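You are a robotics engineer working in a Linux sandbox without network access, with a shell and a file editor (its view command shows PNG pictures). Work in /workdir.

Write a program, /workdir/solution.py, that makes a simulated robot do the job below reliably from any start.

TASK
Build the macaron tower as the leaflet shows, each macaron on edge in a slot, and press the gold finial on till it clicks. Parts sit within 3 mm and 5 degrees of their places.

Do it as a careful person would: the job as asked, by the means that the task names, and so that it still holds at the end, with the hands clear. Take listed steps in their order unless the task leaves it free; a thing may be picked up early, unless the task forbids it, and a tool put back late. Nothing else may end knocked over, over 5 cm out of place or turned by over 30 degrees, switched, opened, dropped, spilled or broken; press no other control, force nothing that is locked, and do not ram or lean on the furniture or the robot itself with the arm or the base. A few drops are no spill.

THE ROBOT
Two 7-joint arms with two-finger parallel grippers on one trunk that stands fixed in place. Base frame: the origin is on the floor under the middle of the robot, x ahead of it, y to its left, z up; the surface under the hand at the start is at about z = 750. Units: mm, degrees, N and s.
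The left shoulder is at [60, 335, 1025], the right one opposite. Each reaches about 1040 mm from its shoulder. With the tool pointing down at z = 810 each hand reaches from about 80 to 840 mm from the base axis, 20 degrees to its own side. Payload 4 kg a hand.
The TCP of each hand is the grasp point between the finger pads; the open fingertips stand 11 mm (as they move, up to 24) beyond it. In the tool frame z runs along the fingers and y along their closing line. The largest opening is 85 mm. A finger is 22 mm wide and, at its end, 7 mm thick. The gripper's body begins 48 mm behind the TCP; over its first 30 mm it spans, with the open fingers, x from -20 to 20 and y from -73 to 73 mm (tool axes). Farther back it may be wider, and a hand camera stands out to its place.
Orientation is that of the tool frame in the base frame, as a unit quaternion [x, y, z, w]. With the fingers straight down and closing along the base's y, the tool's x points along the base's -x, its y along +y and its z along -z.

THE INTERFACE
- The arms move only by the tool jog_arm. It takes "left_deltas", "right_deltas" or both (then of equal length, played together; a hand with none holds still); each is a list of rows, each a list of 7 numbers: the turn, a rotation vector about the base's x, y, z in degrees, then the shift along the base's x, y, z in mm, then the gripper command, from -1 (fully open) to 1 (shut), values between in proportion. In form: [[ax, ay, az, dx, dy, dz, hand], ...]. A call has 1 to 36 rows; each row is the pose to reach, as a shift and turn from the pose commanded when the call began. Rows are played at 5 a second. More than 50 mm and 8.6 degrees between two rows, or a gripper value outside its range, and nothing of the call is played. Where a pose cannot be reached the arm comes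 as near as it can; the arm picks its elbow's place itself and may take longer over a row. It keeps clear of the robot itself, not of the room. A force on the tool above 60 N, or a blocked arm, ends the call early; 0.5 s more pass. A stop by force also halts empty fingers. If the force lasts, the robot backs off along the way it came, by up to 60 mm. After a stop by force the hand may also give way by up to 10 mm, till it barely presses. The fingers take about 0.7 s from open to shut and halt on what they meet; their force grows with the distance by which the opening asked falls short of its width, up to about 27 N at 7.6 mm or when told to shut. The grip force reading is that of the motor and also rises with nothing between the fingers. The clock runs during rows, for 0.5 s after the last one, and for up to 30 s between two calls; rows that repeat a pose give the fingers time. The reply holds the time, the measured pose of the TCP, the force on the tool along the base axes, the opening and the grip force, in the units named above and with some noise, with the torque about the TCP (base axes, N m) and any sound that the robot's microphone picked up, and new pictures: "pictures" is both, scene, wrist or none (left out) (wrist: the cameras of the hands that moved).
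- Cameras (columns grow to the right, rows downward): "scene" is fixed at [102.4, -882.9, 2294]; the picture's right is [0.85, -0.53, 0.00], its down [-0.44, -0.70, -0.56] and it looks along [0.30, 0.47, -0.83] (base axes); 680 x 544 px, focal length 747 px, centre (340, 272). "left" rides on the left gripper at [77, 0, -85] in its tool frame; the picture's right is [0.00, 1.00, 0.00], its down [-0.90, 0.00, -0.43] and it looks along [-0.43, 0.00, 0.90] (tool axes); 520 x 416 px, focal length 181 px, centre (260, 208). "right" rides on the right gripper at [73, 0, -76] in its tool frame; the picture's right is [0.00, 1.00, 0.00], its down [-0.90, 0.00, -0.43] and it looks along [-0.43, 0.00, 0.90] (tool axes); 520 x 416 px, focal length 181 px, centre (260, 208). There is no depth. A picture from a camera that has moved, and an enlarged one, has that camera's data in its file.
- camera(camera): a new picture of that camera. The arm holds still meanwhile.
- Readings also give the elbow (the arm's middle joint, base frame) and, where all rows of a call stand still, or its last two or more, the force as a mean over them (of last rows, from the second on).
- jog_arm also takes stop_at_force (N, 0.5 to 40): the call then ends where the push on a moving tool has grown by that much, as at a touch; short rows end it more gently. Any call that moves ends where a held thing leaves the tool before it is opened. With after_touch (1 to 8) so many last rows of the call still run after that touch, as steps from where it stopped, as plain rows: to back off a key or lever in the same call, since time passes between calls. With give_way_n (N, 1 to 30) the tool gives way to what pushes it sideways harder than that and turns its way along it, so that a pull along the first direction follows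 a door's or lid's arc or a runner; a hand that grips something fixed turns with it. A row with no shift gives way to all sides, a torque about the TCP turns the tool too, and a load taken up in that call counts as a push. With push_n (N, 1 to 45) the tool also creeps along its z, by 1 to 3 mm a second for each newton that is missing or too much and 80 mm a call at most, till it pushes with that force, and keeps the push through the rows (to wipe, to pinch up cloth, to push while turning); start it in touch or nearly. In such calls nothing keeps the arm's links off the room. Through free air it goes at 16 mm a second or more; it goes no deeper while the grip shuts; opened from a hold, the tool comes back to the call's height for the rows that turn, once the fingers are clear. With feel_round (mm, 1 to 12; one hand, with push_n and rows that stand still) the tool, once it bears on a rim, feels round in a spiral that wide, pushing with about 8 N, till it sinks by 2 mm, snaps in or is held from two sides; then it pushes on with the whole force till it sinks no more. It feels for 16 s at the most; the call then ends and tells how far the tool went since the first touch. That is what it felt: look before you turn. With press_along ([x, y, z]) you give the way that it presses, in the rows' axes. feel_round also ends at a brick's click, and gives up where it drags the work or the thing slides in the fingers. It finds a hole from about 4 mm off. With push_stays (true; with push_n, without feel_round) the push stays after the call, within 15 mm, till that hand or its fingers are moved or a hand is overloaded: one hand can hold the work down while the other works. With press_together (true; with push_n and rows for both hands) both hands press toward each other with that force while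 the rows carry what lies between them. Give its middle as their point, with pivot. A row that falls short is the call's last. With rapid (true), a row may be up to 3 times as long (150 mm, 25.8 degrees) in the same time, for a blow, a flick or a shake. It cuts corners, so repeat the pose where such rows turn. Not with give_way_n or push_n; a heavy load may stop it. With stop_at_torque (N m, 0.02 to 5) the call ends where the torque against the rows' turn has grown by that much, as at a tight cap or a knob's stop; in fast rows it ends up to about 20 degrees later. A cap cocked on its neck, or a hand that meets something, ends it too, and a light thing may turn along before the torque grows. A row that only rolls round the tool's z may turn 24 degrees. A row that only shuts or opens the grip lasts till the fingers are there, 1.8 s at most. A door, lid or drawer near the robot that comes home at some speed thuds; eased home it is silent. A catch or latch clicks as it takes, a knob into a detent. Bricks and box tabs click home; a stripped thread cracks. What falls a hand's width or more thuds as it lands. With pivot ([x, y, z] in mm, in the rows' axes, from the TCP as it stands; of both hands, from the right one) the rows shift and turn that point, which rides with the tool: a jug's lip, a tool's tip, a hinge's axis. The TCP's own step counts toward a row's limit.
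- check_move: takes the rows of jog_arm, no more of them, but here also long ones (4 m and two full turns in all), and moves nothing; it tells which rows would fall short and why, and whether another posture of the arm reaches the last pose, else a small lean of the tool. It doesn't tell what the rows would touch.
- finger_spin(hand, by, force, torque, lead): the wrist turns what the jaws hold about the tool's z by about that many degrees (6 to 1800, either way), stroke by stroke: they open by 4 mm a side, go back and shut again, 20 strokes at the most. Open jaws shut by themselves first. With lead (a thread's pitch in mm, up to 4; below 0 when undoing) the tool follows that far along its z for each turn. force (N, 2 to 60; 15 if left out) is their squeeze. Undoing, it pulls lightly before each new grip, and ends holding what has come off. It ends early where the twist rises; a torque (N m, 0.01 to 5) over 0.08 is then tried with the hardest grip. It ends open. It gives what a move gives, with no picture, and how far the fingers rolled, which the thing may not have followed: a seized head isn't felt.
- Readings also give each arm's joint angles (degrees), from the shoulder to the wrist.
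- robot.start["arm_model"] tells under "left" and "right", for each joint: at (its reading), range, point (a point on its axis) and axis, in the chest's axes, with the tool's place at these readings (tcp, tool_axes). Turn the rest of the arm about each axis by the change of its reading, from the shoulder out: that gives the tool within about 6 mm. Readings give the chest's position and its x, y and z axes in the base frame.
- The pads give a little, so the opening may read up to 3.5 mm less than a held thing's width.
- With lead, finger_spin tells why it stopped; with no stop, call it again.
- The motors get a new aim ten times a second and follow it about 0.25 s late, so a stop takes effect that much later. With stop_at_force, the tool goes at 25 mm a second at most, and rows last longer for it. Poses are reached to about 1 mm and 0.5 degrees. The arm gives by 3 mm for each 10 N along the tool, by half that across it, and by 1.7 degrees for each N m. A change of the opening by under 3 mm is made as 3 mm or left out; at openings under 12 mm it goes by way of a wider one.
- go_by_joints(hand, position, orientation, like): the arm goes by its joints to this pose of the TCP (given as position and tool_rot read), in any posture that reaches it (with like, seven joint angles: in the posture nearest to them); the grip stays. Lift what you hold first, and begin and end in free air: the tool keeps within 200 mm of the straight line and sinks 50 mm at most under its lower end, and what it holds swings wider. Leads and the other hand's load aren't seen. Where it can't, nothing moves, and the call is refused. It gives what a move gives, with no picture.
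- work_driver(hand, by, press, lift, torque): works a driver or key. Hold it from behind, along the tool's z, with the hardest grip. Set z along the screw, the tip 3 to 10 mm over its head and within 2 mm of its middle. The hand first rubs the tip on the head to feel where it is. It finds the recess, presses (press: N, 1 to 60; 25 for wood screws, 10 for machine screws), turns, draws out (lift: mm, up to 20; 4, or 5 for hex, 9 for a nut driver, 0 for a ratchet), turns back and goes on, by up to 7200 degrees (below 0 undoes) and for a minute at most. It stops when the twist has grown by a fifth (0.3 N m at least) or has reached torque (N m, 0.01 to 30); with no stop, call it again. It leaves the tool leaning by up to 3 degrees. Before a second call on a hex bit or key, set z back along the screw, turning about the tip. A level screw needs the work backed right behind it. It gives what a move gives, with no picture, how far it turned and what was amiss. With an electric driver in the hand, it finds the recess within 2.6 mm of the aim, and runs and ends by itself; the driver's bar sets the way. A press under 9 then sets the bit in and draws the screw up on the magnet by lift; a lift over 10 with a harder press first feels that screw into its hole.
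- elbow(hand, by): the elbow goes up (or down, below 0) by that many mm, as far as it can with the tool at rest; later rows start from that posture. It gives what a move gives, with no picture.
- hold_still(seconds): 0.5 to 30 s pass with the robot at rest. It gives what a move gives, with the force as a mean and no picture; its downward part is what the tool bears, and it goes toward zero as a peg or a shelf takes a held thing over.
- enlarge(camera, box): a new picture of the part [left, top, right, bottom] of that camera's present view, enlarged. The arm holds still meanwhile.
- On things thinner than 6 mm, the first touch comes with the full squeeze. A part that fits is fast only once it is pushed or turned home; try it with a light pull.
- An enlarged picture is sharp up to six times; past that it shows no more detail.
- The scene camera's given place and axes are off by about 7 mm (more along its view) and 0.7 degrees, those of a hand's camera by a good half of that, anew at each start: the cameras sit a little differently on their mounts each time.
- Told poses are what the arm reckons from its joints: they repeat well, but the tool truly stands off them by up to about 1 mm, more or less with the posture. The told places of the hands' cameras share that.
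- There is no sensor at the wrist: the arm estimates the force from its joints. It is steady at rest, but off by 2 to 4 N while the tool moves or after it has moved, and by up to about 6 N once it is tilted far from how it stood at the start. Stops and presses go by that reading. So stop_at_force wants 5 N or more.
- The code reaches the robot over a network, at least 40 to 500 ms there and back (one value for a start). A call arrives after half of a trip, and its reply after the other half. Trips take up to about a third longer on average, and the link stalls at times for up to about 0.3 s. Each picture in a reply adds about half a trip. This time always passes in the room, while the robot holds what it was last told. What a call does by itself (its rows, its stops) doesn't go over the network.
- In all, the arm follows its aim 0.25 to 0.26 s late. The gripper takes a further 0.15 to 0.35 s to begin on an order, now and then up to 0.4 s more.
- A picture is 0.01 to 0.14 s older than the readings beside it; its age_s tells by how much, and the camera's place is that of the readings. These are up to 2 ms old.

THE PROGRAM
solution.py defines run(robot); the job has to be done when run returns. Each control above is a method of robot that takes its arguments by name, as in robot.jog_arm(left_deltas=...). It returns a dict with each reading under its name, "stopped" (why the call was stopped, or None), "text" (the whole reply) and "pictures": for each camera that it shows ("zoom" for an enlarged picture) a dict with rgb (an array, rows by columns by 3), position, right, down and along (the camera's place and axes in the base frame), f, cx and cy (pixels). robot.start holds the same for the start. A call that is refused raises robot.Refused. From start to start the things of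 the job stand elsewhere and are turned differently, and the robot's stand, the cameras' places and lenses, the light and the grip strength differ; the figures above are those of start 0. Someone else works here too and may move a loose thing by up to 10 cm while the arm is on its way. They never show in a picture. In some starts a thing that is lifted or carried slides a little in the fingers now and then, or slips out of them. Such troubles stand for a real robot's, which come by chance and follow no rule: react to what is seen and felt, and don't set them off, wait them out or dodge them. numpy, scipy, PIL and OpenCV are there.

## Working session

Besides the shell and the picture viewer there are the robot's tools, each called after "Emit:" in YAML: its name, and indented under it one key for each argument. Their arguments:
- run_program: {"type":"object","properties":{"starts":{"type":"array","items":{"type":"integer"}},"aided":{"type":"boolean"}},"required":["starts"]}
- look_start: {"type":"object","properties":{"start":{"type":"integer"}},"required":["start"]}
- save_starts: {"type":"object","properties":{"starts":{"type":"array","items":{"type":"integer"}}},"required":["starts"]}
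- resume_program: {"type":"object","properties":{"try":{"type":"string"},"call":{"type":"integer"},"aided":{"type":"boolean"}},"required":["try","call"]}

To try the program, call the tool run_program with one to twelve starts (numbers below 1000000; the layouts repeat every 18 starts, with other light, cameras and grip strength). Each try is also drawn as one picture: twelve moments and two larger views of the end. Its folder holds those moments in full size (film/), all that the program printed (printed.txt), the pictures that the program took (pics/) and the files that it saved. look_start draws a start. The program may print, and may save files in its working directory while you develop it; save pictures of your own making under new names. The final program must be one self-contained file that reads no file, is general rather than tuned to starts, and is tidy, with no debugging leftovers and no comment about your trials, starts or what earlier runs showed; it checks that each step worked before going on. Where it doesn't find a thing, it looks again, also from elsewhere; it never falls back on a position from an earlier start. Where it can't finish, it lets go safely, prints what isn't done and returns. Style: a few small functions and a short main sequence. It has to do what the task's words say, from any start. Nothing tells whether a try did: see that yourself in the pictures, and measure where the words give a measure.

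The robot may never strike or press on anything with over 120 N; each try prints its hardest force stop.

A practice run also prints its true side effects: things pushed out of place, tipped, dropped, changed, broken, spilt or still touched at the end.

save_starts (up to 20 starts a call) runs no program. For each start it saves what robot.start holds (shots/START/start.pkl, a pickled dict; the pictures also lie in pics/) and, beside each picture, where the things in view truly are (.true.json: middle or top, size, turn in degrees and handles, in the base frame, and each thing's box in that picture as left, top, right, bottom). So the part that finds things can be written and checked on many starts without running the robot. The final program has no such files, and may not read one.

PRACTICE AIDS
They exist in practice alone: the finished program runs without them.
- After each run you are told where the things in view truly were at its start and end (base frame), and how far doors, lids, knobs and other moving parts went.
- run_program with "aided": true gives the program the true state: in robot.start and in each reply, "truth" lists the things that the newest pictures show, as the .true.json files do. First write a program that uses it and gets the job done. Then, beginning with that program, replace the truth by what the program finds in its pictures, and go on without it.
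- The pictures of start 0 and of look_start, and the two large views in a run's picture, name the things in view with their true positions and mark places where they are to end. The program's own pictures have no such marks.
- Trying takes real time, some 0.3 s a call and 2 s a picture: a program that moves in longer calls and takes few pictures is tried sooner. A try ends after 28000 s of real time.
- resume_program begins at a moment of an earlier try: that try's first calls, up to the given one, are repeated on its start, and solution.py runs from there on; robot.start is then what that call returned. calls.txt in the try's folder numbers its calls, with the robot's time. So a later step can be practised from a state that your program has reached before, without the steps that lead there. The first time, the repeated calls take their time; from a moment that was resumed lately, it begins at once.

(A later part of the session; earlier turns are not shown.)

```bash
cd /workdir && W=200 dev/lg 034_start44 595 640; echo ......; W=200 dev/lg 034_start44 750 900 | head -70
```

```text
#597 FIT check_tower 0.81 172 d [ 0.7 0.1 -0.3 -0. 0. -0.3] large tier [703.4 37.7 841.9] tilt 0.2 az -138 yaw -153.7 | err [ 1.4 0.7 -0.1] tyaw -152.0 ttilt 0 dyaw -1.7
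#599 FIT check_grip 0.94 108 d [-1. 0. -0.1 -1.1 0.3 -0.2] small tier [ 631.1 -139. 956.2] tilt 1.2 az -180 yaw 87.6 | err [ 1.1 1. -0.8] tyaw 178.0 ttilt 0 dyaw -0.4
#603 FIT check_grip 0.94 106 d [ 0.1 0. -1.2 0.5 -0.1 0.2] small tier [703.1 37.1 934.9] tilt 0.5 az -32 yaw 87.6 | err [0.1 1.1 0.9] tyaw 178.0 ttilt 1 dyaw -0.4
#603 DROP skew
#605 LOWER short 1.4 off [-0.2 -0.1 1.4 0.2 -0.4 -0.1]
#610 FIT check_seat 0.90 196 d [ 0.4 0.1 -0.2 0.3 -0.1 5.3] small tier [703.6 37.8 905.7] tilt 0.4 az -116 yaw -147.1 | err [ 0.6 0.8 -0.3] tyaw -177.0 ttilt 0 dyaw -0.1
#610 CHOOSE small tier left cost 0.41 seat 0 at [703.2 37.5 924.5] lean 15 camz 0.26 head -27 width 15 depth 9.1
#618 LOWER short -0.6 off [-0.3 -0.5 -0.6 -0.4 -0.1 0.2]
#622 FIT check_grip 0.93 126 d [ 0.6 0.2 -0.2 -0.1 -0.1 0.1] small tier [701.8 37.5 951. ] tilt 0.1 az -75 yaw -147.2 | err [-0.2 0.5 0. ] tyaw -177.0 ttilt 0 dyaw -0.2
#622 PLAN_DELIVERY lean 15 camz 0.27 head -32
#627 FIT check_tower 0.81 167 d [-1.9 -0.9 -0.1 -0. 0. 0.9] large tier [701.4 36.8 841.8] tilt 0.2 az -136 yaw -152.8 | err [-0.6 -0.2 -0.2] tyaw -152.0 ttilt 0 dyaw -0.8
#629 FIT check_grip 0.97 125 d [ 0.7 0. 0.8 -0.3 -1.3 0.6] small tier [564.7 124.2 955.1] tilt 1.0 az -37 yaw -152.8 | err [-0.3 0.2 -0.9] tyaw 178.0 ttilt 0 dyaw -0.8
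#633 FIT check_grip 0.94 125 d [ 0.1 0.2 -0.2 -0.2 0. 0.1] small tier [701.4 36.7 933.7] tilt 0.2 az 167 yaw -150.9 | err [-0.6 0.7 -0.3] tyaw 179.0 ttilt 0 dyaw 0.1
#635 LOWER short 0.9 off [ 0.1 -0.4 0.9 -0.1 0. -0.1]
#640 FIT check_seat 0.92 196 d [ 0.1 -0.8 0.6 0.1 -0.3 -0. ] small tier [701.5 35.9 906.4] tilt 0.5 az -151 yaw -151.2 | err [-0.5 -0.1 0.4] tyaw 179.0 ttilt 0 dyaw -0.2
#640 CHOOSE white right cost 1.46 seat 0 at [ 534.8 -114.7 780. ] lean 0 camz 0.00 head 8 width 26 depth 1.3
......
#757 LOWER short 0.2 off [ 0.6 -0.3 0.2 -0. 0.1 -0. ]
#761 FIT check_grip 0.89 63 d [-1. 0.4 0.8 -0.1 1.8 0.8] finial [ 706. -205.8 808.8] tilt 87.8 az -164
#761 PLAN_DELIVERY None
#761 PLAN_DELIVERY None
#761 PLAN_DELIVERY lean 10 camz -0.01 head 60
#763 DROP finial 0.7 [ 511.5 21.7 1048.1]
#768 FIT check_grip 0.00 53 d [ 0. 0. 0. -0. 0. 0.] finial [ 517.6 31. 1032.2] tilt 86.1 az -133
#768 TROUBLE the finial slipped out of the fingers
#768 PRINT Trying again: the finial slipped out of the fingers.
#772 FIT check_seat 0.00 66 d [0. 0. 0. 0. 0. 0.] finial [701.4 35.8 940.8] tilt 0.2 az -129
#774 FIT check_tower 0.88 169 d [ 0. -0.3 -0.1 0. 0. 0.1] small tier [701.5 35.6 906.1] tilt 0.2 az -124 yaw -153.5 | err [-0.5 -0.4 0.1] tyaw 176.0 ttilt 0 dyaw 0.5
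#775 FIT check_seat 0.89 91 d [-0.9 -0.9 0.4 -0.9 -0.6 -1.1] white [664.8 16.8 912. ] tilt 91.0 az 115 | err [-69.2 1.8 0. ] tyaw -34.0 ttilt 90
#776 FIT check_seat 0.89 99 d [-0.7 0.8 0.1 0.1 -0.1 -0.2] white [734.2 14.3 911.8] tilt 90.3 az -124 | err [ 0.2 -0.7 -0.2] tyaw -34.0 ttilt 90
#777 FIT check_seat 0.84 90 d [ 0.8 1.6 0.3 -0. -1.2 0.6] white [704.7 77.1 912.1] tilt 88.7 az -3 | err [-0.3 0.1 0.1] tyaw -93.0 ttilt 90
#787 SURVEY missing []
#792 CHOOSE finial left cost 1.59 seat 0 at [483.1 97.4 765.5] lean 36 camz 0.59 head -107 width 31 depth 10.0
#801 LOWER short 0.6 off [ 0.4 -0.2 0.6 0.1 -0.2 -0. ]
#805 FIT check_grip 0.93 74 d [-0.3 -0.1 -0.4 0.1 -0.1 -0.1] finial [479.3 84.8 809.9] tilt 85.9 az 73
#805 PLAN_DELIVERY None
#805 PLAN_DELIVERY lean 50 camz -0.77 head 50
#810 FIT check_grip 0.71 73 d [ 1.1 -0.4 0.3 0.9 -2.7 -1. ] finial [409.1 84.2 837.8] tilt 3.1 az 21
#812 LOWER short -0.1 off [-0.8 -0.3 -0.1 -0.1 0.1 0.1]
#814 CHOOSE finial left cost 0.68 seat 0 at [409.7 84. 792.5] lean 25 camz -0.42 head 20 width 31 depth 10.0
#823 LOWER short 0.5 off [-0.1 0.4 0.5 -0. 0. 0.3]
#827 FIT check_grip 0.80 75 d [-1.2 -0.4 1. 0.9 1.5 -0.4] finial [409.7 85.7 823.3] tilt 1.8 az -128
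#827 PLAN_DELIVERY lean 26 camz -0.44 head 101
#829 DROP finial 0.7 [ 611. 55.9 1040.5]
#834 FIT check_grip 0.00 61 d [ 0. 0. 0. -0. 0. 0.] finial [ 609.9 50.9 1013.5] tilt 4.6 az -107
#834 TROUBLE the finial slipped out of the fingers
#834 PRINT Trying again: the finial slipped out of the fingers.
#838 FIT check_seat 0.00 67 d [0. 0. 0. 0. 0. 0.] finial [701.5 35.5 940.7] tilt 0.2 az -124
#840 FIT check_tower 0.90 169 d [-1.6 1.6 -0. -0. -0. 0.7] small tier [699.9 37.2 906.1] tilt 0.2 az -125 yaw -152.8 | err [-0.1 0.2 0.1] tyaw 176.0 ttilt 0 dyaw 1.2
#841 FIT check_seat 0.88 90 d [ 0.8 0.3 0.2 -1. -0.7 -1.3] white [665.1 19.2 911.8] tilt 91.1 az 116 | err [-37.9 -58.8 -0.2] tyaw -94.0 ttilt 90
#842 FIT check_seat 0.79 99 d [ 0.9 -0.3 0.3 0.4 -0. -0.7] white [734.4 15.2 912. ] tilt 90.5 az -123 | err [-0.6 0.2 -0. ] tyaw -34.0 ttilt 90
#843 FIT check_seat 0.80 90 d [ 0.1 1.8 0.2 -0.1 -0.7 -0.9] white [701.9 78.9 912. ] tilt 89.2 az -4 | err [-1.1 0.9 -0. ] tyaw -94.0 ttilt 90
#853 SURVEY missing []
#858 CHOOSE finial right cost 2.23 seat 0 at [589.8 51. 765.5] lean 46 camz 0.72 head -4 width 31 depth 9.9
#868 LOWER short 1.0 off [-0.3 -0.3 1. 0.3 -0. 0.1]
#872 FIT check_grip 0.69 77 d [-1.9 -0.1 0.9 0.6 10.2 -0.6] finial [605.2 49.4 810.1] tilt 96.2 az 174
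#872 PLAN_DELIVERY None
#872 PLAN_DELIVERY lean 50 camz -0.77 head -81
#877 FIT check_grip 0.93 72 d [ 0.2 -0.2 -2.1 0.1 18. -0.1] finial [410.5 78.4 840.1] tilt 18.1 az 101
#878 LOWER short 25.2 off [ 0.2 0.3 25.2 -2.7 -0.5 -0.3]
#880 CHOOSE finial left cost 0.67 seat 0 at [409.7 84. 792.5] lean 25 camz -0.42 head 20 width 31 depth 10.0
#887 TROUBLE the finial is not where it was
#887 PRINT Trying again: the finial is not where it was.
#891 FIT check_seat 0.14 66 d [-7. -0.4 -0. 0.7 2. 0.1] finial [692.4 36.9 940.6] tilt 2.1 az -23
#893 FIT check_tower 0.26 169 d [ 0.4 5.1 0. 0. 0. -0.3] small tier [700.3 42.3 906.1] tilt 0.2 az -124 yaw -153.1 | err [-42.7 9.3 2.1] tyaw 176.0 ttilt 28 dyaw 0.9
#894 TROUBLE the tower is not where it was
#894 PRINT Trying again: the tower is not where it was.
#897 FIT check_seat 0.14 66 d [-7. -0.4 -0. 0.7 2. 0.1] finial [692.4 36.9 940.6] tilt 2.1 az -23
#899 FIT check_tower 0.27 169 d [ 0.5 5.1 0. 0. 0. -0.3] small tier [700.4 42.3 906.1] tilt 0.2 az -124 yaw -153.1 | err [-42.6 9.3 2.1] tyaw 176.0 ttilt 28 dyaw 0.9
#900 TROUBLE the tower is not where it was
#900 PRINT Trying again: the tower is not where it was.
```

View /workdir/runs/034_start44/film.png

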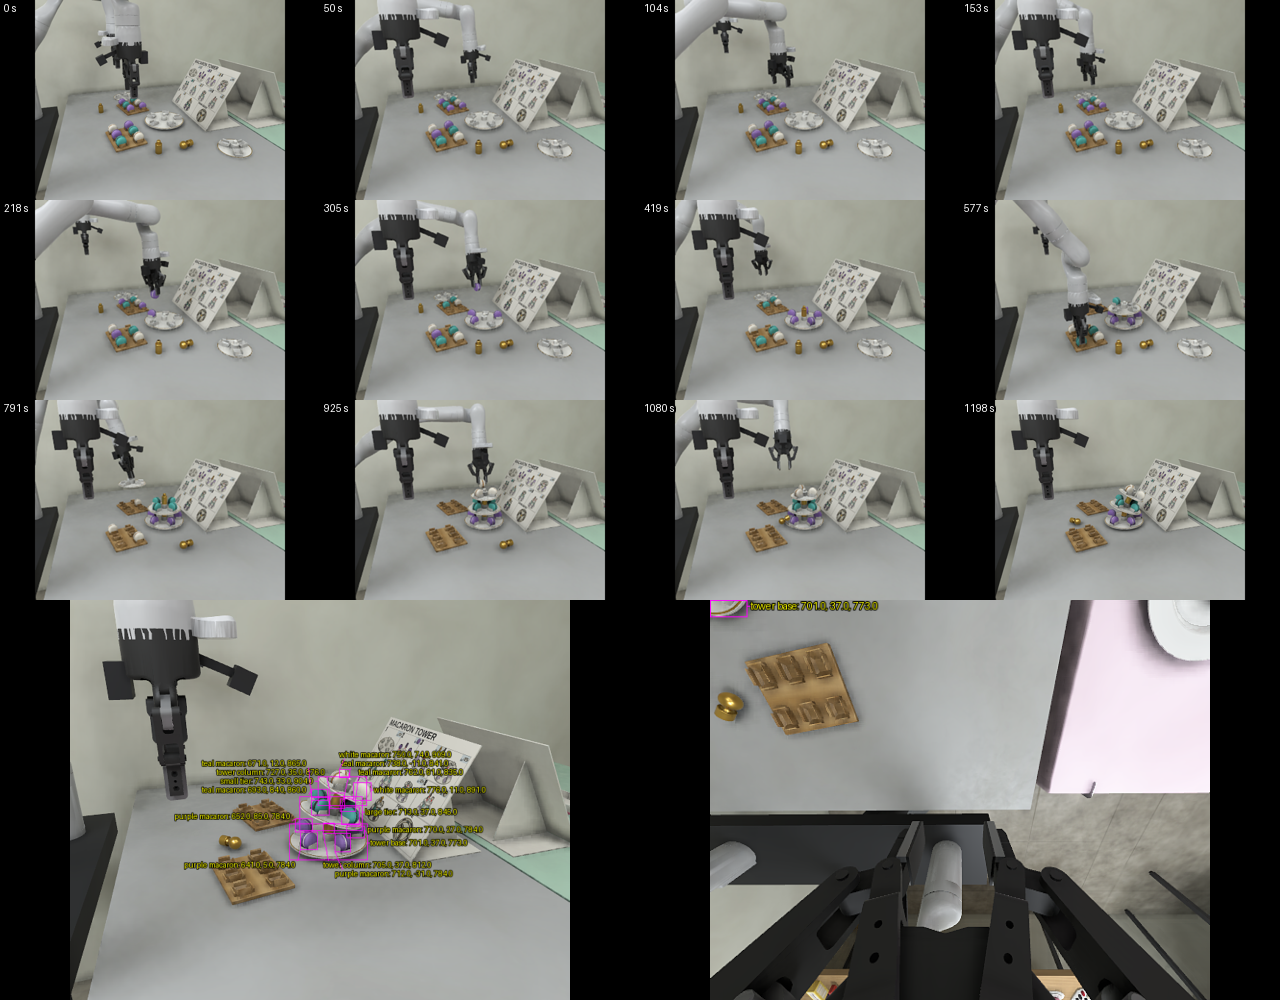

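```bash
cd /workdir && awk '{n=substr($2,2)+0} n>=858 && n<=890' runs/034_start44/log.txt | grep -v ' SEE ' | sed -E 's/^[0-9]+s //; s/ +/ /g' | cut -c1-210; cat dev/rp.py; grep -nE "^ ?(86[0-9]|87[0-9]|88[0-9])" runs/034_start44/calls.txt | grep -E "camera" | cut -c1-100
```

```text
#858 CHOOSE finial right cost 2.23 seat 0 at [589.8 51. 765.5] lean 46 camz 0.72 head -4 width 31 depth 9.9 cpu 0.1
#859 jog l [ 544.8 51.8 1047.5] F [-0.4, 1.2, 2.1] gap 21.6 0.1 q [ 30 36 0 56 0 88 -30] elb 213 
#860 go_ l [ 370. 370.4 1080.1] F [0.9, 1.4, 0.9] gap 21.6 0.1 q [ -1 0 7 100 0 80 8] elb 334 
#861 go_ r [ 540.5 55.2 1047.2] F [0.6, 1.8, 2.1] gap 22.1 0.0 q [ 58 28 1 88 53 52 -91] elb -169 
#862 jog r [540.8 53.9 832.7] F [-1.6, 0.1, -0.1] gap 22.1 0.0 q [ 66 47 13 101 75 32 -129] elb -49 
#863 jog r [540.8 53.9 832.8] F [-1.7, 0.1, -0.3] gap 44.8 0.0 q [ 66 47 13 101 75 31 -129] elb -49 
#866 jog r [582.4 52.9 815. ] F [-0.8, 1.6, 0.3] gap 44.8 0.1 q [ 61 52 13 94 73 31 -125] elb -43 
#867 jog r [582.3 52.2 791.1] F [-2.3, -1.2, -0.3] gap 44.8 0.0 q [ 62 54 14 94 74 29 -129] elb -30 9 
#868 jog r [582.1 52.2 775.8] F [-0.3, 4.0, -0.9] gap 44.8 0.0 q [ 62 56 15 95 78 28 -134] elb -22 8 
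#868 LOWER short 1.0 off [-0.3 -0.3 1. 0.3 -0. 0.1] cpu 0.0
#869 jog r [582.4 53. 775.5] F [-3.0, 2.8, -0.1] gap 31.2 30.1 q [ 62 56 15 94 78 28 -133] elb -22 
#870 jog r [582.8 52. 820.6] F [-2.4, 1.9, 0.0] gap 31.2 29.5 q [ 61 51 12 95 73 31 -125] elb -47 
#872 FIT check_grip 0.69 77 d [-1.9 -0.1 0.9 0.6 10.2 -0.6] finial [605.2 49.4 810.1] tilt 96.2 az 174
#872 PLAN_DELIVERY None cpu 0.0
#872 PLAN_DELIVERY lean 50 camz -0.77 head -81 cpu 0.0
#873 jog r [ 582.3 53.1 1047. ] F [-3.2, 2.6, 2.2] gap 31.2 29.6 q [ 53 31 0 82 51 52 -87] elb -160 
#874 go_ r [ 412.6 71.3 1047.4] F [1.9, 1.5, -1.4] gap 31.2 29.7 q [ 22 23 0 100 -59 61 -71] elb -273 
#875 jog r [411.9 71.5 859.5] F [1.6, 2.1, -0.5] gap 31.2 30.2 q [ 19 43 -6 110 -76 46 -38] elb -244 
#877 FIT check_grip 0.93 72 d [ 0.2 -0.2 -2.1 0.1 18. -0.1] finial [410.5 78.4 840.1] tilt 18.1 az 101
#878 jog r [412.2 71.9 820.5] F [2.7, 2.8, -0.8] gap 31.2 30.0 q [ 9 58 -12 111 -88 55 -14] elb -280 9 stopped in row 5 (right hand): the force on the tool changed by as much as was asked; the commanded pose no
#878 LOWER short 25.2 off [ 0.2 0.3 25.2 -2.7 -0.5 -0.3] cpu 0.0
#879 jog r [412.2 71.8 820.5] F [3.7, 0.6, 0.0] gap 43.5 0.1 q [ 9 58 -12 111 -88 55 -14] elb -280 
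#880 jog r [412.8 71.7 866. ] F [3.3, 2.9, -0.8] gap 43.5 0.2 q [ 9 51 -12 112 -85 56 -21] elb -285 
#880 CHOOSE finial left cost 0.67 seat 0 at [409.7 84. 792.5] lean 25 camz -0.42 head 20 width 31 depth 10.0 cpu 0.3
#881 jog r [ 412.5 71.7 1047.1] F [2.4, 2.4, -2.2] gap 43.5 0.0 q [ 8 28 -12 107 -74 63 -52] elb -305 
#882 go_ r [ 370.1 -369.4 1080.2] F [-0.3, 2.2, 0.7] gap 43.5 0.0 q [ -7 0 0 100 0 80 7] elb -336 
#883 go_ l [ 436.6 93.7 1047.5] F [0.9, 1.1, 1.7] gap 21.6 0.0 q [ 20 32 -1 68 -16 99 -41] elb 256 
#884 jog l [436.8 93.8 874.4] F [0.3, -0.6, 1.4] gap 21.6 0.2 q [ 20 42 -1 84 -16 75 -34] elb 237 
#885 jog l [436.8 93.8 874.5] F [0.3, -0.5, 1.5] gap 45.6 0.1 q [ 20 42 -1 84 -16 75 -34] elb 237 
#887 TROUBLE the finial is not where it was
#887 PRINT Trying again: the finial is not where it was.
#888 jog l [ 436.4 93.6 1047.2] F [0.7, 0.1, -0.8] gap 45.6 0.1 q [ 20 33 -1 67 -16 100 -42] elb 256 
#889 go_ l [ 592.8 86.7 1112.1] F [-0.5, 1.7, 2.2] gap 45.6 0.1 q [ 25 42 1 32 0 106 -24] elb 216 
exec(open('/workdir/dev/t1.py').read())
from PIL import Image
KINDS={k.name:k for k in LEAFLET}
def load(run): 
    F=pickle.load(open(f'/workdir/runs/{run}/fits.pkl','rb'))
    for f in F: f['run']=run
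    return F
def hidden(f):
    h=[apply(f['tool'],box(*s)) for s in hand_boxes(f['gap'],f['gap'])[:6]]+[apply(f['tool'],box((-40,24),(-45,45),(-75,-45)))]
    if f['held'] and f['masked']: h+=[apply(f['tool']@f['held'][1],b) for b in KINDS[f['held'][0]].solids]
    return h
IDX={}
def key(c): return tuple(np.r_[c['position'],c['cx'],c['cy'],c['f']])
def mk(f):
    import json
    if f['run'] not in IDX: IDX[f['run']]={key(json.load(open(j))):j[:-4]+'png' for j in glob.glob(f"/workdir/runs/{f['run']}/pics/*.json") if 'scene' not in j and 'true' not in j}
    K=min(IDX[f['run']],key=lambda k:np.abs(np.array(k)-key(f['picture'])).sum())
    rgb=np.array(Image.open(IDX[f['run']][K]).convert('RGB'))
    return View(dict(f['picture'],rgb=rgb),f['eye'],f['grey'],hidden(f)),rgb
def show(fs,cols=3,scale=1,refit=False,maps=None):
    ims=[]
    for f in fs:
        v,rgb=mk(f); k=KINDS[f['kind']]; T,s=fit(v,k,f['guess'],f['spreads'],f['axes']) if refit else (f['pose'],f['share'])
        ims.append(draw(v,k,T,rgb,f"{f['run'][4:]} #{f['n']} {f['who']} {s:.2f}"))
        if maps: ims.append(np.dstack([np.uint8(np.clip(v.maps[k.colour],0,1)*255)]*3))
    savegrid(ims,cols,scale=scale)
if __name__=='__main__' and len(sys.argv)>2:
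    F=load(sys.argv[1]); show([f for f in F if f['who']!='wide' and str(f['n']) in sys.argv[2].split(',')],int(sys.argv[3]) if len(sys.argv)>3 else 3,maps=len(sys.argv)>4)
864:864 1137.8 s camera
871:871 1148.1 s camera
876:876 1159.9 s camera
886:886 1180.2 s camera
```

```bash
cd /workdir && for d in runs/0*; do [ -f $d/log.txt ] || continue; if ! grep -q DROP $d/log.txt; then grep -B6 -E "left the tool" $d/log.txt | grep -E '#[0-9]+     ' | tail -30 | sed -E 's/^[0-9]+s //; s/ +/ /g; s/ q \[[^]]*\] elb -?[0-9]+//; s/F \[[^]]*\]//' | cut -c1-150 | grep -B1 "left the tool" | sed "s|^|${d##*/} |"; fi; done
```

```text
015_start13 #130 jog l [562.8 115.8 800. ]  gap 40.6 0.1 8 
015_start13 #131 jog l [562.8 115.8 800.1]  gap 27.7 0.1 stopped in row 3 (left hand): the held thing left the tool; the commanded pose is now the measured one {'
015_start14 #282 jog l [470.5 396.8 834.9]  gap 26.0 22.3 
015_start14 #285 jog l [470.4 396.7 910.9]  gap 14.7 0.0 stopped in row 4 (left hand): the held thing left the tool; the commanded pose is now the measured one {'
015_start5 #127 jog l [568.8 290.6 800.4]  gap 23.1 32.4 
015_start5 #128 jog l [568.4 290.4 817.9]  gap 24.4 0.0 stopped in row 2 (left hand): the held thing left the tool; the commanded pose is now the measured one {'
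026_start10 #180 jog l [654.9 215.4 802.7]  gap 38.2 0.0 8 
026_start10 #181 jog l [654.6 215.4 801.5]  gap 22.6 29.7 stopped in row 3 (left hand): the held thing left the tool; the commanded pose is now the measured one {
026_start10 --
026_start10 #452 jog r [537. -37.8 782.1]  gap 54.2 0.0 8 
026_start10 #453 jog r [537. -37.8 782.6]  gap 37.8 0.1 stopped in row 3 (right hand): the held thing left the tool; the commanded pose is now the measured one {'
026_start10 --
026_start10 #713 jog l [454.2 -4.4 782.2]  gap 54.2 0.1 8 
026_start10 #714 jog l [454.2 -4.3 782.5]  gap 37.8 0.1 stopped in row 3 (left hand): the held thing left the tool; the commanded pose is now the measured one {'s
026_start13 #131 jog l [499. 236.4 801.7]  gap 40.6 0.1 8 
026_start13 #132 jog l [499. 236.4 801.9]  gap 27.7 0.0 stopped in row 3 (left hand): the held thing left the tool; the commanded pose is now the measured one {'s
026_start13 --
026_start13 #395 jog l [446.3 -6.8 782.4]  gap 54.2 0.1 8 
026_start13 #396 jog l [446.5 -6.9 782.9]  gap 37.8 0.1 stopped in row 3 (left hand): the held thing left the tool; the commanded pose is now the measured one {'s
026_start13 --
026_start13 #679 jog r [533.1 -36.8 782.1]  gap 55.0 0.2 8 
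026_start13 #680 jog r [532.7 -36.3 782.6]  gap 38.2 0.0 stopped in row 3 (right hand): the held thing left the tool; the commanded pose is now the measured one {
026_start14 #368 jog r [506.7 72. 781.8]  gap 54.3 0.1 8 
026_start14 #369 jog r [506.8 72. 782.2]  gap 48.0 0.1 stopped in row 3 (right hand): the held thing left the tool; the commanded pose is now the measured one {'s
026_start14 --
026_start14 #568 jog r [445. -2.7 782.2]  gap 54.3 0.0 8 
026_start14 #569 jog r [445. -2.5 782.5]  gap 38.7 22.2 stopped in row 3 (right hand): the held thing left the tool; the commanded pose is now the measured one {'
026_start14 --
026_start14 #871 jog l [446.6 -7.5 782.6]  gap 39.6 1.9 
026_start14 #872 jog l [447.2 -7.4 826.9]  gap 38.5 0.0 stopped in row 5 (left hand): the held thing left the tool; the commanded pose is now the measured one {'s
026_start2 #295 jog l [448.1 78.4 781.4]  gap 37.6 1.5 
026_start2 #296 jog l [448. 78.3 791.1]  gap 40.0 0.0 stopped in row 1 (left hand): the held thing left the tool; the commanded pose is now the measured one {'st
026_start8 #601 jog r [708.3 -34.6 812.8]  gap 38.4 24.2 
026_start8 #602 jog r [708. -34.9 818.9]  gap 38.8 0.2 stopped in row 2 (right hand): the held thing left the tool; the commanded pose is now the measured one {'
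030_start14 #480 jog r [ 606.3 -159.7 800.6]  gap 42.9 0.2 
030_start14 #481 jog r [ 606.4 -159.8 800.8]  gap 48.4 1.3 stopped in row 2 (right hand): the held thing left the tool; the commanded pose is now the measured one
030_start14 --
030_start14 #734 jog r [ 591.9 -300.6 773. ]  gap 40.0 21.5 
030_start14 #735 jog r [ 591.9 -301.3 805. ]  gap 40.0 0.1 stopped in row 3 (right hand): the held thing left the tool; the commanded pose is now the measured one
031_start1 #135 jog l [569.2 96.3 803. ]  gap 28.8 0.2 
031_start1 #136 jog l [569.2 96.3 803.1]  gap 25.6 2.0 stopped in row 2 (left hand): the held thing left the tool; the commanded pose is now the measured one {'s
031_start17 #578 jog l [610.2 330.6 789.9]  gap 25.6 24.4 
031_start17 #579 jog l [610.2 331.1 835.2]  gap 14.4 0.1 stopped in row 5 (left hand): the held thing left the tool; the commanded pose is now the measured one {'
031_start6 #652 jog r [ 638.6 -387. 827.6]  gap 31.7 30.6 
031_start6 #653 jog r [ 578.5 -376.3 1036.3]  gap 21.8 0.0 stopped in row 9 (right hand): the held thing left the tool; the commanded pose is now the measured on
031_start6 --
031_start6 #689 go_ r [ 446. -15.3 1047.3]  gap 30.4 35.1 
031_start6 #690 jog r [446.6 -15.3 940.5]  gap 22.4 0.1 stopped in row 5 (right hand): the held thing left the tool; the commanded pose is now the measured one {
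```

```bash
cd /workdir && for r in 46:400:580 48:460:545 39:540:645; do IFS=: read s a b <<< "$r"; echo "=== $s"; awk -v a=$a -v b=$b '{n=substr($2,2)+0} n>=a && n<=b' runs/034_start$s/log.txt | grep -v '#[0-9]*     ' | grep -E "tier|TROUBLE|SURVEY" | grep -v PRINT | sed -E 's/^[0-9]+s //; s/ +/ /g' | cut -c1-190 | head -28; done
```

```text
=== 46
#404 FIT check_grip 0.94 123 d [ 1. 0. -1. 0.4 -0.2 0.3] large tier [833.7 388.7 813.5] tilt 0.7 az -88 yaw 3.3 | err [-0.3 1.7 0.5] tyaw -86.0 ttilt 0 dyaw -0.7
#406 DROP large tier 0.5 [750.6 204.6 955.6]
#411 FIT check_grip 0.06 124 d [-0.5 -0. 0.2 0.9 -4.3 6.6] large tier [756.1 204.6 922.6] tilt 6.2 az -68 yaw -8.0 | err [ 1.1 1.6 144.6] tyaw -92.0 ttilt 7 dyaw -6.0
#411 TROUBLE the large tier slipped out of the fingers
#415 FIT check_seat 0.31 208 d [-2.6 -2.4 -1.6 -6.3 6.7 -0.2] large tier [774.2 -26.7 840.7] tilt 9.0 az 43 yaw 169.9 | err [ 19.2 -229.7 62.7] tyaw -92.0 ttilt 7 dyaw -8.1
#426 SEE 0.24 208 large tier [761.5 209.5 768.4] tilt 0.0 az 22 yaw -4.7 | err [ 6.5 6.5 -9.6] tyaw -92.0 ttilt 7 dyaw -2.7
#427 SEE 0.13 196 small tier [790.1 -53.6 768.6] tilt 0.0 az -105 yaw 13.3 | err [-59.9 276.4 0.6] tyaw -143.0 ttilt 0 dyaw 6.3
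#442 SEE 0.29 202 large tier [761. 204.2 768.2] tilt 0.0 az -31 yaw 87.9 | err [ 6. 1.2 -9.8] tyaw -92.0 ttilt 7 dyaw -0.1
#443 SEE 0.22 196 small tier [761.7 219.8 768.7] tilt 0.0 az 149 yaw 87.7 | err [-88.3 549.8 0.7] tyaw -143.0 ttilt 0 dyaw -39.3
#459 SEE 0.18 208 large tier [771. -34.5 768.6] tilt 0.0 az 152 yaw 66.8 | err [ 16. -237.5 -9.4] tyaw -92.0 ttilt 7 dyaw -21.2
#460 SEE 0.85 137 small tier [ 850.9 -330.6 768.8] tilt 0.0 az -137 yaw 7.5 | err [ 0.9 -0.6 0.8] tyaw -143.0 ttilt 0 dyaw 0.5
#475 SEE 0.05 208 large tier [ 628.1 -212.6 768.6] tilt 0.0 az -7 yaw 83.7 | err [-126.9 -415.6 -9.4] tyaw -92.0 ttilt 7 dyaw -4.3
#481 SEE 0.13 208 large tier [781.5 -39.3 768.6] tilt 0.0 az -163 yaw 82.7 | err [ 26.5 -242.3 -9.4] tyaw -92.0 ttilt 7 dyaw -5.3
#481 SEE 0.30 208 large tier [761.5 -31.8 801.7] tilt 10.1 az -139 yaw 77.7 | err [ 6.5 -234.8 23.7] tyaw -92.0 ttilt 7 dyaw -10.3
#484 SEE 0.29 201 large tier [761.2 204.2 768.2] tilt 0.0 az -33 yaw 87.8 | err [ 6.2 1.2 -9.8] tyaw -92.0 ttilt 7 dyaw -0.2
#484 SEE 0.89 196 large tier [756. 204.4 775.6] tilt 7.2 az -15 yaw -1.4 | err [ 1. 1.4 -2.4] tyaw -92.0 ttilt 7 dyaw 0.6
#484 SURVEY missing [] cpu 9.4
#484 CHOOSE large tier left cost 0.95 seat 0 at [758.2 203.8 794. ] lean 18 camz 0.31 head -21 width 15 depth 6.5 cpu 0.1
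#489 SEE 0.82 191 large tier [755.1 204.8 775.6] tilt 7.2 az -15 yaw -1.6 | err [ 0.1 1.8 -2.4] tyaw -92.0 ttilt 7 dyaw 0.4
#496 FIT check_grip 0.93 122 d [ 1. -0.1 -2.5 -0. 0.3 0.1] large tier [754.8 205.2 823.2] tilt 7.0 az -16 yaw -1.7 | err [-0.2 1.2 0.2] tyaw -91.0 ttilt 7 dyaw -0.7
#498 DROP large tier 0.7 [663.3 102.5 953.9]
#503 FIT check_grip 0.02 123 d [-0.5 -0. -2. 3.2 -9.9 1.6] large tier [664.1 103.4 923.3] tilt 12.6 az -45 yaw -6.8 | err [ -1.9 2.4 147.3] tyaw -97.0 ttilt 5 dyaw 0.2
#503 TROUBLE the large tier slipped out of the fingers
#507 FIT check_seat 0.34 208 d [-2.7 -2.2 -1.5 -6. 6.7 0.7] large tier [773.6 -26.3 841. ] tilt 8.8 az 41 yaw 170.5 | err [ 107.6 -127.3 65. ] tyaw -97.0 ttilt 5 dyaw -2.5
#518 SEE 0.60 208 large tier [669.1 103.1 770. ] tilt 0.0 az -178 yaw -6.3 | err [ 3.1 2.1 -6. ] tyaw -97.0 ttilt 5 dyaw 0.7
#519 SEE 0.16 196 small tier [751. -17.9 768.7] tilt 0.0 az -30 yaw 45.5 | err [-99. 312.1 0.7] tyaw -143.0 ttilt 0 dyaw 38.5
#534 SEE 0.34 85 small tier [660.9 116. 768.7] tilt 0.0 az -98 yaw 72.0 | err [-189.1 446. 0.7] tyaw -143.0 ttilt 0 dyaw -55.0
#550 SEE 0.86 138 small tier [ 850.7 -330.7 768.7] tilt 0.0 az -103 yaw 127.5 | err [ 0.7 -0.7 0.7] tyaw -143.0 ttilt 0 dyaw 0.5
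=== 48
#462 FIT check_grip 0.89 125 d [-0.2 0.2 -1.4 -0.2 0.2 -0.1] large tier [857.4 270.2 811.9] tilt 0.3 az 134 yaw 6.0 | err [-0.6 0.2 -0.1] tyaw -84.0 ttilt 0 dyaw -0.0
#464 DROP large tier 0.85 [572.9 95.6 959.9]
#469 FIT check_grip 0.04 133 d [ 0.8 0. 0.1 -1. 4.2 -3.2] large tier [578.5 91.2 926.5] tilt 4.9 az 126 yaw -16.5 | err [ 12.5 -2.8 130.5] tyaw -107.0 ttilt 21 dyaw 0.5
#469 TROUBLE the large tier slipped out of the fingers
#473 FIT check_seat 0.38 208 d [ 1.9 -1.1 -1.3 1. -8.4 -0.3] large tier [665.5 -8.9 841.6] tilt 8.6 az -173 yaw 155.9 | err [ 99.5 -102.9 45.6] tyaw -107.0 ttilt 21 dyaw -7.1
#484 SEE 0.16 208 large tier [659.7 -27.2 768.8] tilt 0.0 az 134 yaw 36.4 | err [ 93.7 -121.2 -27.2] tyaw -107.0 ttilt 21 dyaw -36.6
#485 SEE 0.18 196 small tier [640.6 -32.8 768.6] tilt 0.0 az 129 yaw 109.6 | err [-212.4 264.2 0.6] tyaw -86.0 ttilt 0 dyaw 45.6
#501 SEE 0.72 75 large tier [570.7 83.1 768.5] tilt 0.0 az 137 yaw -13.0 | err [ 4.7 -10.9 -27.5] tyaw -107.0 ttilt 21 dyaw 4.0
#502 SEE 0.38 84 small tier [567.5 98.9 768.7] tilt 0.0 az -93 yaw 68.8 | err [-285.5 395.9 0.7] tyaw -86.0 ttilt 0 dyaw 4.8
#515 SEE 0.86 154 small tier [ 851.5 -298.2 767.3] tilt 0.1 az -25 yaw 63.9 | err [-1.5 -1.2 -0.7] tyaw -86.0 ttilt 0 dyaw -0.1
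#532 SURVEY missing [] cpu 7.2
#532 CHOOSE large tier right cost 0.20 seat 0 at [570.7 83.2 787.1] lean 10 camz 0.17 head 57 width 15 depth 10.0 cpu 0.1
#537 SEE 0.36 200 large tier [576.5 88.7 768.5] tilt 0.0 az 112 yaw -13.2 | err [ 10.5 -5.3 -27.5] tyaw -107.0 ttilt 21 dyaw 3.8
#537 SEE 0.83 192 large tier [565.2 93.4 794.4] tilt 20.2 az 131 yaw -13.2 | err [-0.8 -0.6 -1.6] tyaw -107.0 ttilt 21 dyaw 3.8
#537 TROUBLE the large tier is not where it was
#541 FIT check_seat 0.38 208 d [ 1.7 -0.8 -1.2 0.8 -8.4 -0.2] large tier [665.5 -8.9 841.7] tilt 8.6 az -175 yaw 155.8 | err [ 99.5 -102.9 45.7] tyaw -107.0 ttilt 21 dyaw -7.2
=== 39
#545 FIT check_grip 0.91 134 d [ 0.5 0.2 -0.7 -0.3 0. 0.1] small tier [ 683.8 -271.8 813.2] tilt 0.1 az 98 yaw 105.4 | err [-0.2 0.2 0.2] tyaw 75.0 ttilt 0 dyaw 0.4
#547 DROP small tier 0.7 [ 571.4 -172.9 1019.7]
#552 FIT check_grip 0.06 121 d [-1.8 -0. 1.5 2.9 -7.8 -6.2] small tier [ 568.7 -173.4 985.5] tilt 8.2 az 13 yaw 140.8 | err [-11.3 53.6 216.5] tyaw -176.0 ttilt 154 dyaw 46.8
#552 TROUBLE the small tier slipped out of the fingers
#555 FIT check_seat 0.56 196 d [10.6 1.1 -1.7 -1. -5.7 2.1] small tier [637.3 -60.9 904.5] tilt 5.7 az 172 yaw 149.3 | err [ 57.3 166.1 135.5] tyaw -176.0 ttilt 154 dyaw 55.3
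#557 FIT check_tower 0.89 172 d [-0.1 0.5 -0.1 -0. 0. 0. ] large tier [624.7 -61.1 842. ] tilt 0.1 az -63 yaw 147.8 | err [-0.3 -0.1 -0. ] tyaw -122.0 ttilt 0 dyaw -0.2
#565 SEE 0.14 196 small tier [676.5 -70.5 768.7] tilt 0.0 az 156 yaw 79.6 | err [ 96.5 156.5 -0.3] tyaw -176.0 ttilt 154 dyaw -14.4
#578 SEE 0.04 196 small tier [684.8 199.7 768.5] tilt 0.0 az 162 yaw 3.4 | err [104.8 426.7 -0.5] tyaw -176.0 ttilt 154 dyaw 29.4
#591 SEE 0.13 196 small tier [677.7 -61.3 768.6] tilt 0.0 az 11 yaw 84.9 | err [ 97.7 165.7 -0.4] tyaw -176.0 ttilt 154 dyaw -9.1
#605 SEE 0.35 52 small tier [621.1 -88. 768.6] tilt 0.0 az 101 yaw 71.0 | err [ 41.1 139. -0.4] tyaw -176.0 ttilt 154 dyaw -23.0
#614 SEE 0.14 196 small tier [676.2 -70.2 768.7] tilt 0.0 az 157 yaw 79.6 | err [ 96.2 156.8 -0.3] tyaw -176.0 ttilt 154 dyaw -14.4
#614 SEE 0.24 185 small tier [663.2 -54.8 828.8] tilt 20.4 az 29 yaw 76.5 | err [ 83.2 172.2 59.8] tyaw -176.0 ttilt 154 dyaw -17.5
#617 SEE 0.05 196 small tier [687.2 199.1 768.6] tilt 0.0 az -20 yaw 10.9 | err [107.2 426.1 -0.4] tyaw -176.0 ttilt 154 dyaw 36.9
#617 SEE 0.08 196 small tier [700.3 180.4 784.1] tilt 28.5 az -77 yaw 45.3 | err [120.3 407.4 15.1] tyaw -176.0 ttilt 154 dyaw -48.7
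#620 SEE 0.12 196 small tier [645.8 -94.5 768.6] tilt 0.0 az -33 yaw 97.8 | err [ 65.8 132.5 -0.4] tyaw -176.0 ttilt 154 dyaw 3.8
#620 SEE 0.32 196 small tier [ 660.8 -114. 798.2] tilt 38.7 az -45 yaw 60.7 | err [ 80.8 113. 29.2] tyaw -176.0 ttilt 154 dyaw -33.3
#623 SEE 0.13 196 small tier [652.3 -55.7 768.6] tilt 0.0 az 136 yaw 6.5 | err [ 72.3 171.3 -0.4] tyaw -176.0 ttilt 154 dyaw 32.5
#623 SEE 0.30 196 small tier [652.9 -43. 782.7] tilt 18.6 az 135 yaw 9.5 | err [ 72.9 184. 13.7] tyaw -176.0 ttilt 154 dyaw 35.5
#626 SEE 0.14 196 small tier [ 653.5 -126.5 768.6] tilt 0.0 az 111 yaw 22.2 | err [ 73.5 100.5 -0.4] tyaw -176.0 ttilt 154 dyaw 48.2
#626 SEE 0.29 196 small tier [ 648.2 -115.3 770.2] tilt 20.0 az 88 yaw 20.0 | err [ 68.2 111.7 1.2] tyaw -176.0 ttilt 154 dyaw 46.0
#630 SEE 0.13 196 small tier [678.2 -63. 768.6] tilt 0.0 az 29 yaw 69.5 | err [ 98.2 164. -0.4] tyaw -176.0 ttilt 154 dyaw -24.5
#630 SEE 0.26 196 small tier [662.2 -57. 845.4] tilt 24.0 az 12 yaw 70.2 | err [ 82.2 170. 76.4] tyaw -176.0 ttilt 154 dyaw -23.8
#633 SEE 0.06 196 small tier [ 450.1 -268.7 768.6] tilt 0.0 az -61 yaw 48.4 | err [-129.9 -41.7 -0.4] tyaw -176.0 ttilt 154 dyaw -45.6
#633 SEE 0.06 196 small tier [ 456. -265.9 770.9] tilt 14.0 az 157 yaw 42.7 | err [-124. -38.9 1.9] tyaw -176.0 ttilt 154 dyaw -51.3
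#636 SEE 0.13 196 small tier [ 622.1 -109.5 768.6] tilt 0.0 az 15 yaw 2.9 | err [ 42.1 117.5 -0.4] tyaw -176.0 ttilt 154 dyaw 28.9
#636 SEE 0.29 182 small tier [ 618.3 -103.4 837.1] tilt 26.3 az -97 yaw 61.5 | err [ 38.3 123.6 68.1] tyaw -176.0 ttilt 154 dyaw -32.5
#639 SEE 0.13 196 small tier [636.5 8.8 768.5] tilt 0.0 az 9 yaw 93.2 | err [ 56.5 235.8 -0.5] tyaw -176.0 ttilt 154 dyaw -0.8
#639 SEE 0.29 196 small tier [641.3 13.3 750.3] tilt 29.5 az -59 yaw 51.2 | err [ 61.3 240.3 -18.7] tyaw -176.0 ttilt 154 dyaw -42.8
```

```bash
cd /workdir && W=200 dev/lg 034_start36 595 760 | grep -v PLAN_DEL | head -60; echo; awk '{n=substr($2,2)+0} n>=551 && n<=573' runs/034_start46/log.txt | grep -v '#[0-9]*     ' | sed -E 's/^[0-9]+s //; s/ +/ /g' | cut -c1-190 | tail -5
```

```text
#598 FIT check_grip 0.79 136 d [ 0.1 -0. -0.1 0.6 -0.2 -2.1] small tier [641.2 -14.5 951.5] tilt 0.3 az -35 yaw -160.1 | err [ 0.2 0.5 -0.5] tyaw 8.0 ttilt 0 dyaw 41.9
#599 DROP small tier 0.0 [ 638.8 -16.2 1015.8]
#604 FIT check_grip 0.20 120 d [-1. 0. 0.1 -1.6 -2.4 7.9] small tier [639.2 -15.8 982.9] tilt 2.4 az 38 yaw -170.4 | err [-0.8 -1.8 76.9] tyaw 5.0 ttilt 0 dyaw 34.6
#604 TROUBLE the small tier slipped out of the fingers
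#604 PRINT Trying again: the small tier slipped out of the fingers.
#607 FIT check_seat 0.77 196 d [-0.5 -0.2 -0.1 -0.3 0.1 3.5] small tier [640.1 -13.5 905.8] tilt 0.1 az 47 yaw -166.1 | err [ 0.1 0.5 -0.2] tyaw 5.0 ttilt 0 dyaw 38.9
#609 FIT check_tower 0.78 196 d [-0.6 -0.4 -0.1 -0. -0. 0.4] small tier [640. -13.6 905.9] tilt 0.2 az -95 yaw -165.8 | err [ 0. 0.4 -0.1] tyaw 5.0 ttilt 0 dyaw 39.2
#651 SURVEY missing []
#667 CHOOSE small tier right cost 0.19 seat 0 at [640. -13.7 924.5] lean 10 camz 0.18 head 34 width 15 depth 9.9
#675 LOWER short -0.2 off [ 0.1 0.3 -0.2 0.4 -0.1 0.3]
#679 FIT check_grip 0.80 134 d [ 0.3 -0. -0.5 0.3 -0.2 -2.2] small tier [640.3 -14.1 951.6] tilt 0.1 az -15 yaw -163.2 | err [ 0.3 0.9 -0.4] tyaw 6.0 ttilt 0 dyaw 40.8
#684 FIT check_tower 0.90 150 d [ 0.7 0.1 -0.1 -0. -0. -0.6] large tier [640.8 -13.4 841.8] tilt 0.2 az -96 yaw -168.8 | err [ 0.8 0.6 -0.2] tyaw -79.0 ttilt 0 dyaw 0.2
#686 FIT check_grip 0.80 136 d [ 0.6 0. 0.3 0.8 -0.8 -2.5] small tier [508.8 -92.4 955.8] tilt 1.0 az 9 yaw -167.3 | err [ 0.8 0.6 -0.2] tyaw 1.0 ttilt 0 dyaw 41.7
#690 FIT check_grip 0.81 133 d [-0.2 -0. -0.3 0.1 -0.1 -0.3] small tier [640.7 -13.7 934.4] tilt 0.3 az -78 yaw -170.1 | err [ 0.7 0.3 -0.6] tyaw 0.0 ttilt 0 dyaw 39.9
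#692 LOWER short 0.8 off [ 0.2 0.1 0.8 0.1 -0.1 -0.1]
#697 FIT check_seat 0.81 196 d [ 0.3 0.1 0.2 0.3 -0.1 -0.1] small tier [641.1 -13.4 906. ] tilt 0.5 az -106 yaw -170.3 | err [0.1 0.6 0. ] tyaw 0.0 ttilt 0 dyaw 39.7
#697 CHOOSE white left cost 1.46 seat 1 at [635.4 219.2 780. ] lean 0 camz -0.00 head 4 width 26 depth 1.3
#707 LOWER short -0.4 off [ 0.1 -0.2 -0.4 -0. -0. 0. ]
#714 FIT check_grip 0.78 59 d [ 0.2 0.3 -0.5 0.4 0.2 0.7] white [635.5 218.9 825.6] tilt 89.6 az 93 | err [-0.5 -0.1 0.6] tyaw 3.0 ttilt 90
#719 FIT check_tower 0.81 196 d [-0.9 -0.7 -0. 0. 0. -0.2] small tier [639.9 -14.3 905.8] tilt 0.2 az -94 yaw -170.5 | err [-1.1 -0.3 -0.2] tyaw 0.0 ttilt 0 dyaw 39.5
#721 FIT check_grip 0.80 60 d [ 0.7 0. -0. -0.1 -1.4 0.3] white [ 591.7 44.4 1004.7] tilt 90.4 az 39 | err [-0.3 -0.6 0.7] tyaw -50.0 ttilt 89
#725 FIT check_grip 0.83 59 d [ 0.6 0.1 -0.5 0.1 -1.2 0.4] white [666.5 -46. 940.5] tilt 89.6 az 39 | err [-0.5 -0. 1.5] tyaw -50.0 ttilt 90
#727 LOWER short 1.7 off [-0.5 -1.2 1.7 -0.1 -0.1 0.4]
#732 FIT check_seat 0.17 90 d [-2.4 2. -0.2 -0.1 -0.1 -0.5] white [663. -43.2 911. ] tilt 90.1 az -141 | err [190. 157.8 131. ] tyaw 11.0 ttilt 90
#732 TROUBLE the white is not in its place
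#732 PRINT Trying again: the white is not in its place.
#736 FIT check_seat 0.17 88 d [-0.8 -0.2 0.1 -0.1 -0.1 -0.1] white [599.7 -21.1 911.4] tilt 89.9 az 99 | err [126.7 179.9 131.4] tyaw 11.0 ttilt 90
#737 FIT check_seat 0.13 90 d [ 1.3 -2.1 0.1 0.1 -0. -0.1] white [666.6 -47.2 911.3] tilt 90.2 az -141 | err [193.6 153.8 131.3] tyaw 11.0 ttilt 90
#738 FIT check_seat 0.12 90 d [-1.1 -2. -0.1 -0.1 -0.1 0.4] white [652.8 21.2 911.4] tilt 89.9 az -20 | err [179.8 222.2 131.4] tyaw 11.0 ttilt 90
#740 FIT check_tower 0.82 196 d [-0.3 1.8 -0. 0. 0. -0.4] small tier [639.6 -12.5 905.7] tilt 0.2 az -93 yaw -171.0 | err [ 0.6 0.5 -0.3] tyaw -2.0 ttilt 0 dyaw 41.0

#568 CHOOSE large tier right cost 0.78 seat 0 at [669.1 103.1 788.6] lean 20 camz 0.34 head 34 width 15 depth 8.5 cpu 0.1
#573 SEE 0.46 190 large tier [669.7 99.6 770. ] tilt 0.0 az -177 yaw -7.1 | err [ 3.7 -1.4 -6. ] tyaw -97.0 ttilt 5 dyaw -0.1
#573 SEE 0.92 188 large tier [666.4 100.5 775.2] tilt 5.3 az 138 yaw -7.2 | err [ 0.4 -0.5 -0.8] tyaw -97.0 ttilt 5 dyaw -0.2
#573 TROUBLE the large tier is not where it was
#573 PRINT Trying again: the large tier is not where it was.
```

```bash
cd /workdir && grep "small tier" runs/034_start36/log.txt | awk '{n=substr($2,2)+0} n<=598' | sed -E 's/^[0-9]+s //; s/ +/ /g' | cut -c1-190
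```

```text
#81 SEE 0.13 196 small tier [609.8 -28.1 768.6] tilt 0.0 az 151 yaw 16.9 | err [-143.2 309.9 0.6] tyaw -76.0 ttilt 0 dyaw -57.1
#101 SEE 0.13 196 small tier [771.6 235.8 768.6] tilt 0.0 az -142 yaw 97.0 | err [ 18.6 573.8 0.6] tyaw -76.0 ttilt 0 dyaw 23.0
#114 SEE 0.96 114 small tier [ 754.5 -338.9 767.9] tilt 0.0 az 8 yaw 96.9 | err [ 1.5 -0.9 -0.1] tyaw -76.0 ttilt 0 dyaw 22.9
#556 CHOOSE small tier right cost 0.19 seat 0 at [ 754.5 -338.9 786.5] lean 10 camz 0.17 head -33 width 15 depth 10.0 cpu 0.1
#562 SEE 0.82 196 small tier [ 754. -337.6 767.9] tilt 0.0 az 30 yaw 113.0 | err [ 1. 0.4 -0.1] tyaw -76.0 ttilt 0 dyaw 39.0
#569 FIT check_grip 0.76 124 d [ 0.3 0. -0.6 0.6 0.1 -3.2] small tier [ 753.8 -337.1 813.2] tilt 0.1 az 180 yaw 116.1 | err [0.8 0.9 0.2] tyaw -76.0 ttilt 0 dyaw 42.1
#576 FIT check_grip 0.76 127 d [ 0.3 0.1 -0.3 -1.1 -0.1 0.8] small tier [ 564. -147.6 956.8] tilt 0.9 az 178 yaw -170.3 | err [ 0. 0.4 -0.2] tyaw 2.0 ttilt 0 dyaw 37.7
#580 FIT check_grip 0.73 124 d [-0.4 0.1 -0.4 0.6 -0.1 -2.6] small tier [640.5 -13.6 934.2] tilt 0.1 az -88 yaw -165.7 | err [-0.5 0.4 0.2] tyaw 4.0 ttilt 1 dyaw 40.3
#587 FIT check_seat 0.81 196 d [ 0.5 -0.3 0. -0.2 -0.4 4. ] small tier [641.2 -13.6 906. ] tilt 0.4 az 175 yaw -164.7 | err [ 0.2 0.4 -0. ] tyaw 9.0 ttilt 0 dyaw 36.3
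#587 CHOOSE small tier right cost 0.19 seat 0 at [640.6 -13.3 924.5] lean 10 camz 0.18 head 35 width 15 depth 9.9 cpu 0.1
#591 SEE 0.83 196 small tier [641.3 -14. 905.9] tilt 0.2 az -92 yaw -162.4 | err [ 0.3 -0. -0.1] tyaw 9.0 ttilt 0 dyaw 38.6
#598 FIT check_grip 0.79 136 d [ 0.1 -0. -0.1 0.6 -0.2 -2.1] small tier [641.2 -14.5 951.5] tilt 0.3 az -35 yaw -160.1 | err [ 0.2 0.5 -0.5] tyaw 8.0 ttilt 0 dyaw 41.9
```

```bash
cd /workdir && for d in runs/02[5-9]* runs/03*; do grep -E "(SEE|FIT).*(tier|base)" $d/log.txt | awk -v d=${d##*/} '{s=($3=="SEE")?$4:$5; y=$NF; if (s>0.55 && (y>6||y<-6)) print d,$0}' | grep -E "err \[ *-?[0-9]\.[0-9]? +-?[0-9]\.[0-9]? +-?[0-9]\.[0-9]? ?\]" | sed -E 's/ [0-9]+s //; s/ +/ /g; s/ d \[[^]]*\]//' | cut -c1-170 | head -3; done
```

```text
032_start18#113 SEE 0.96 112 small tier [ 754.7 -338.9 767.7] tilt 0.0 az -91 yaw 10.1 | err [ 1.7 -0.9 -0.3] tyaw -76.0 ttilt 0 dyaw 56.1
032_start18#192 SEE 0.96 113 small tier [ 754.6 -339.1 767.7] tilt 0.0 az -116 yaw 10.1 | err [ 1.6 -1.1 -0.3] tyaw -76.0 ttilt 0 dyaw 56.1
032_start23#112 SEE 0.99 83 small tier [ 773.8 -359.1 768. ] tilt 0.0 az -156 yaw 10.1 | err [-0.2 -0.1 0. ] tyaw 1.0 ttilt 0 dyaw -20.9
034_start36#114 SEE 0.96 114 small tier [ 754.5 -338.9 767.9] tilt 0.0 az 8 yaw 96.9 | err [ 1.5 -0.9 -0.1] tyaw -76.0 ttilt 0 dyaw 22.9
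034_start36#562 SEE 0.82 196 small tier [ 754. -337.6 767.9] tilt 0.0 az 30 yaw 113.0 | err [ 1. 0.4 -0.1] tyaw -76.0 ttilt 0 dyaw 39.0
034_start36#569 FIT check_grip 0.76 124 small tier [ 753.8 -337.1 813.2] tilt 0.1 az 180 yaw 116.1 | err [0.8 0.9 0.2] tyaw -76.0 ttilt 0 dyaw 42.1grep: runs/027_start13/log.txt: No such file or directory
grep: runs/028_start13/log.txt: No such file or directory
grep: runs/029_start13/log.txt: No such file or directory
```

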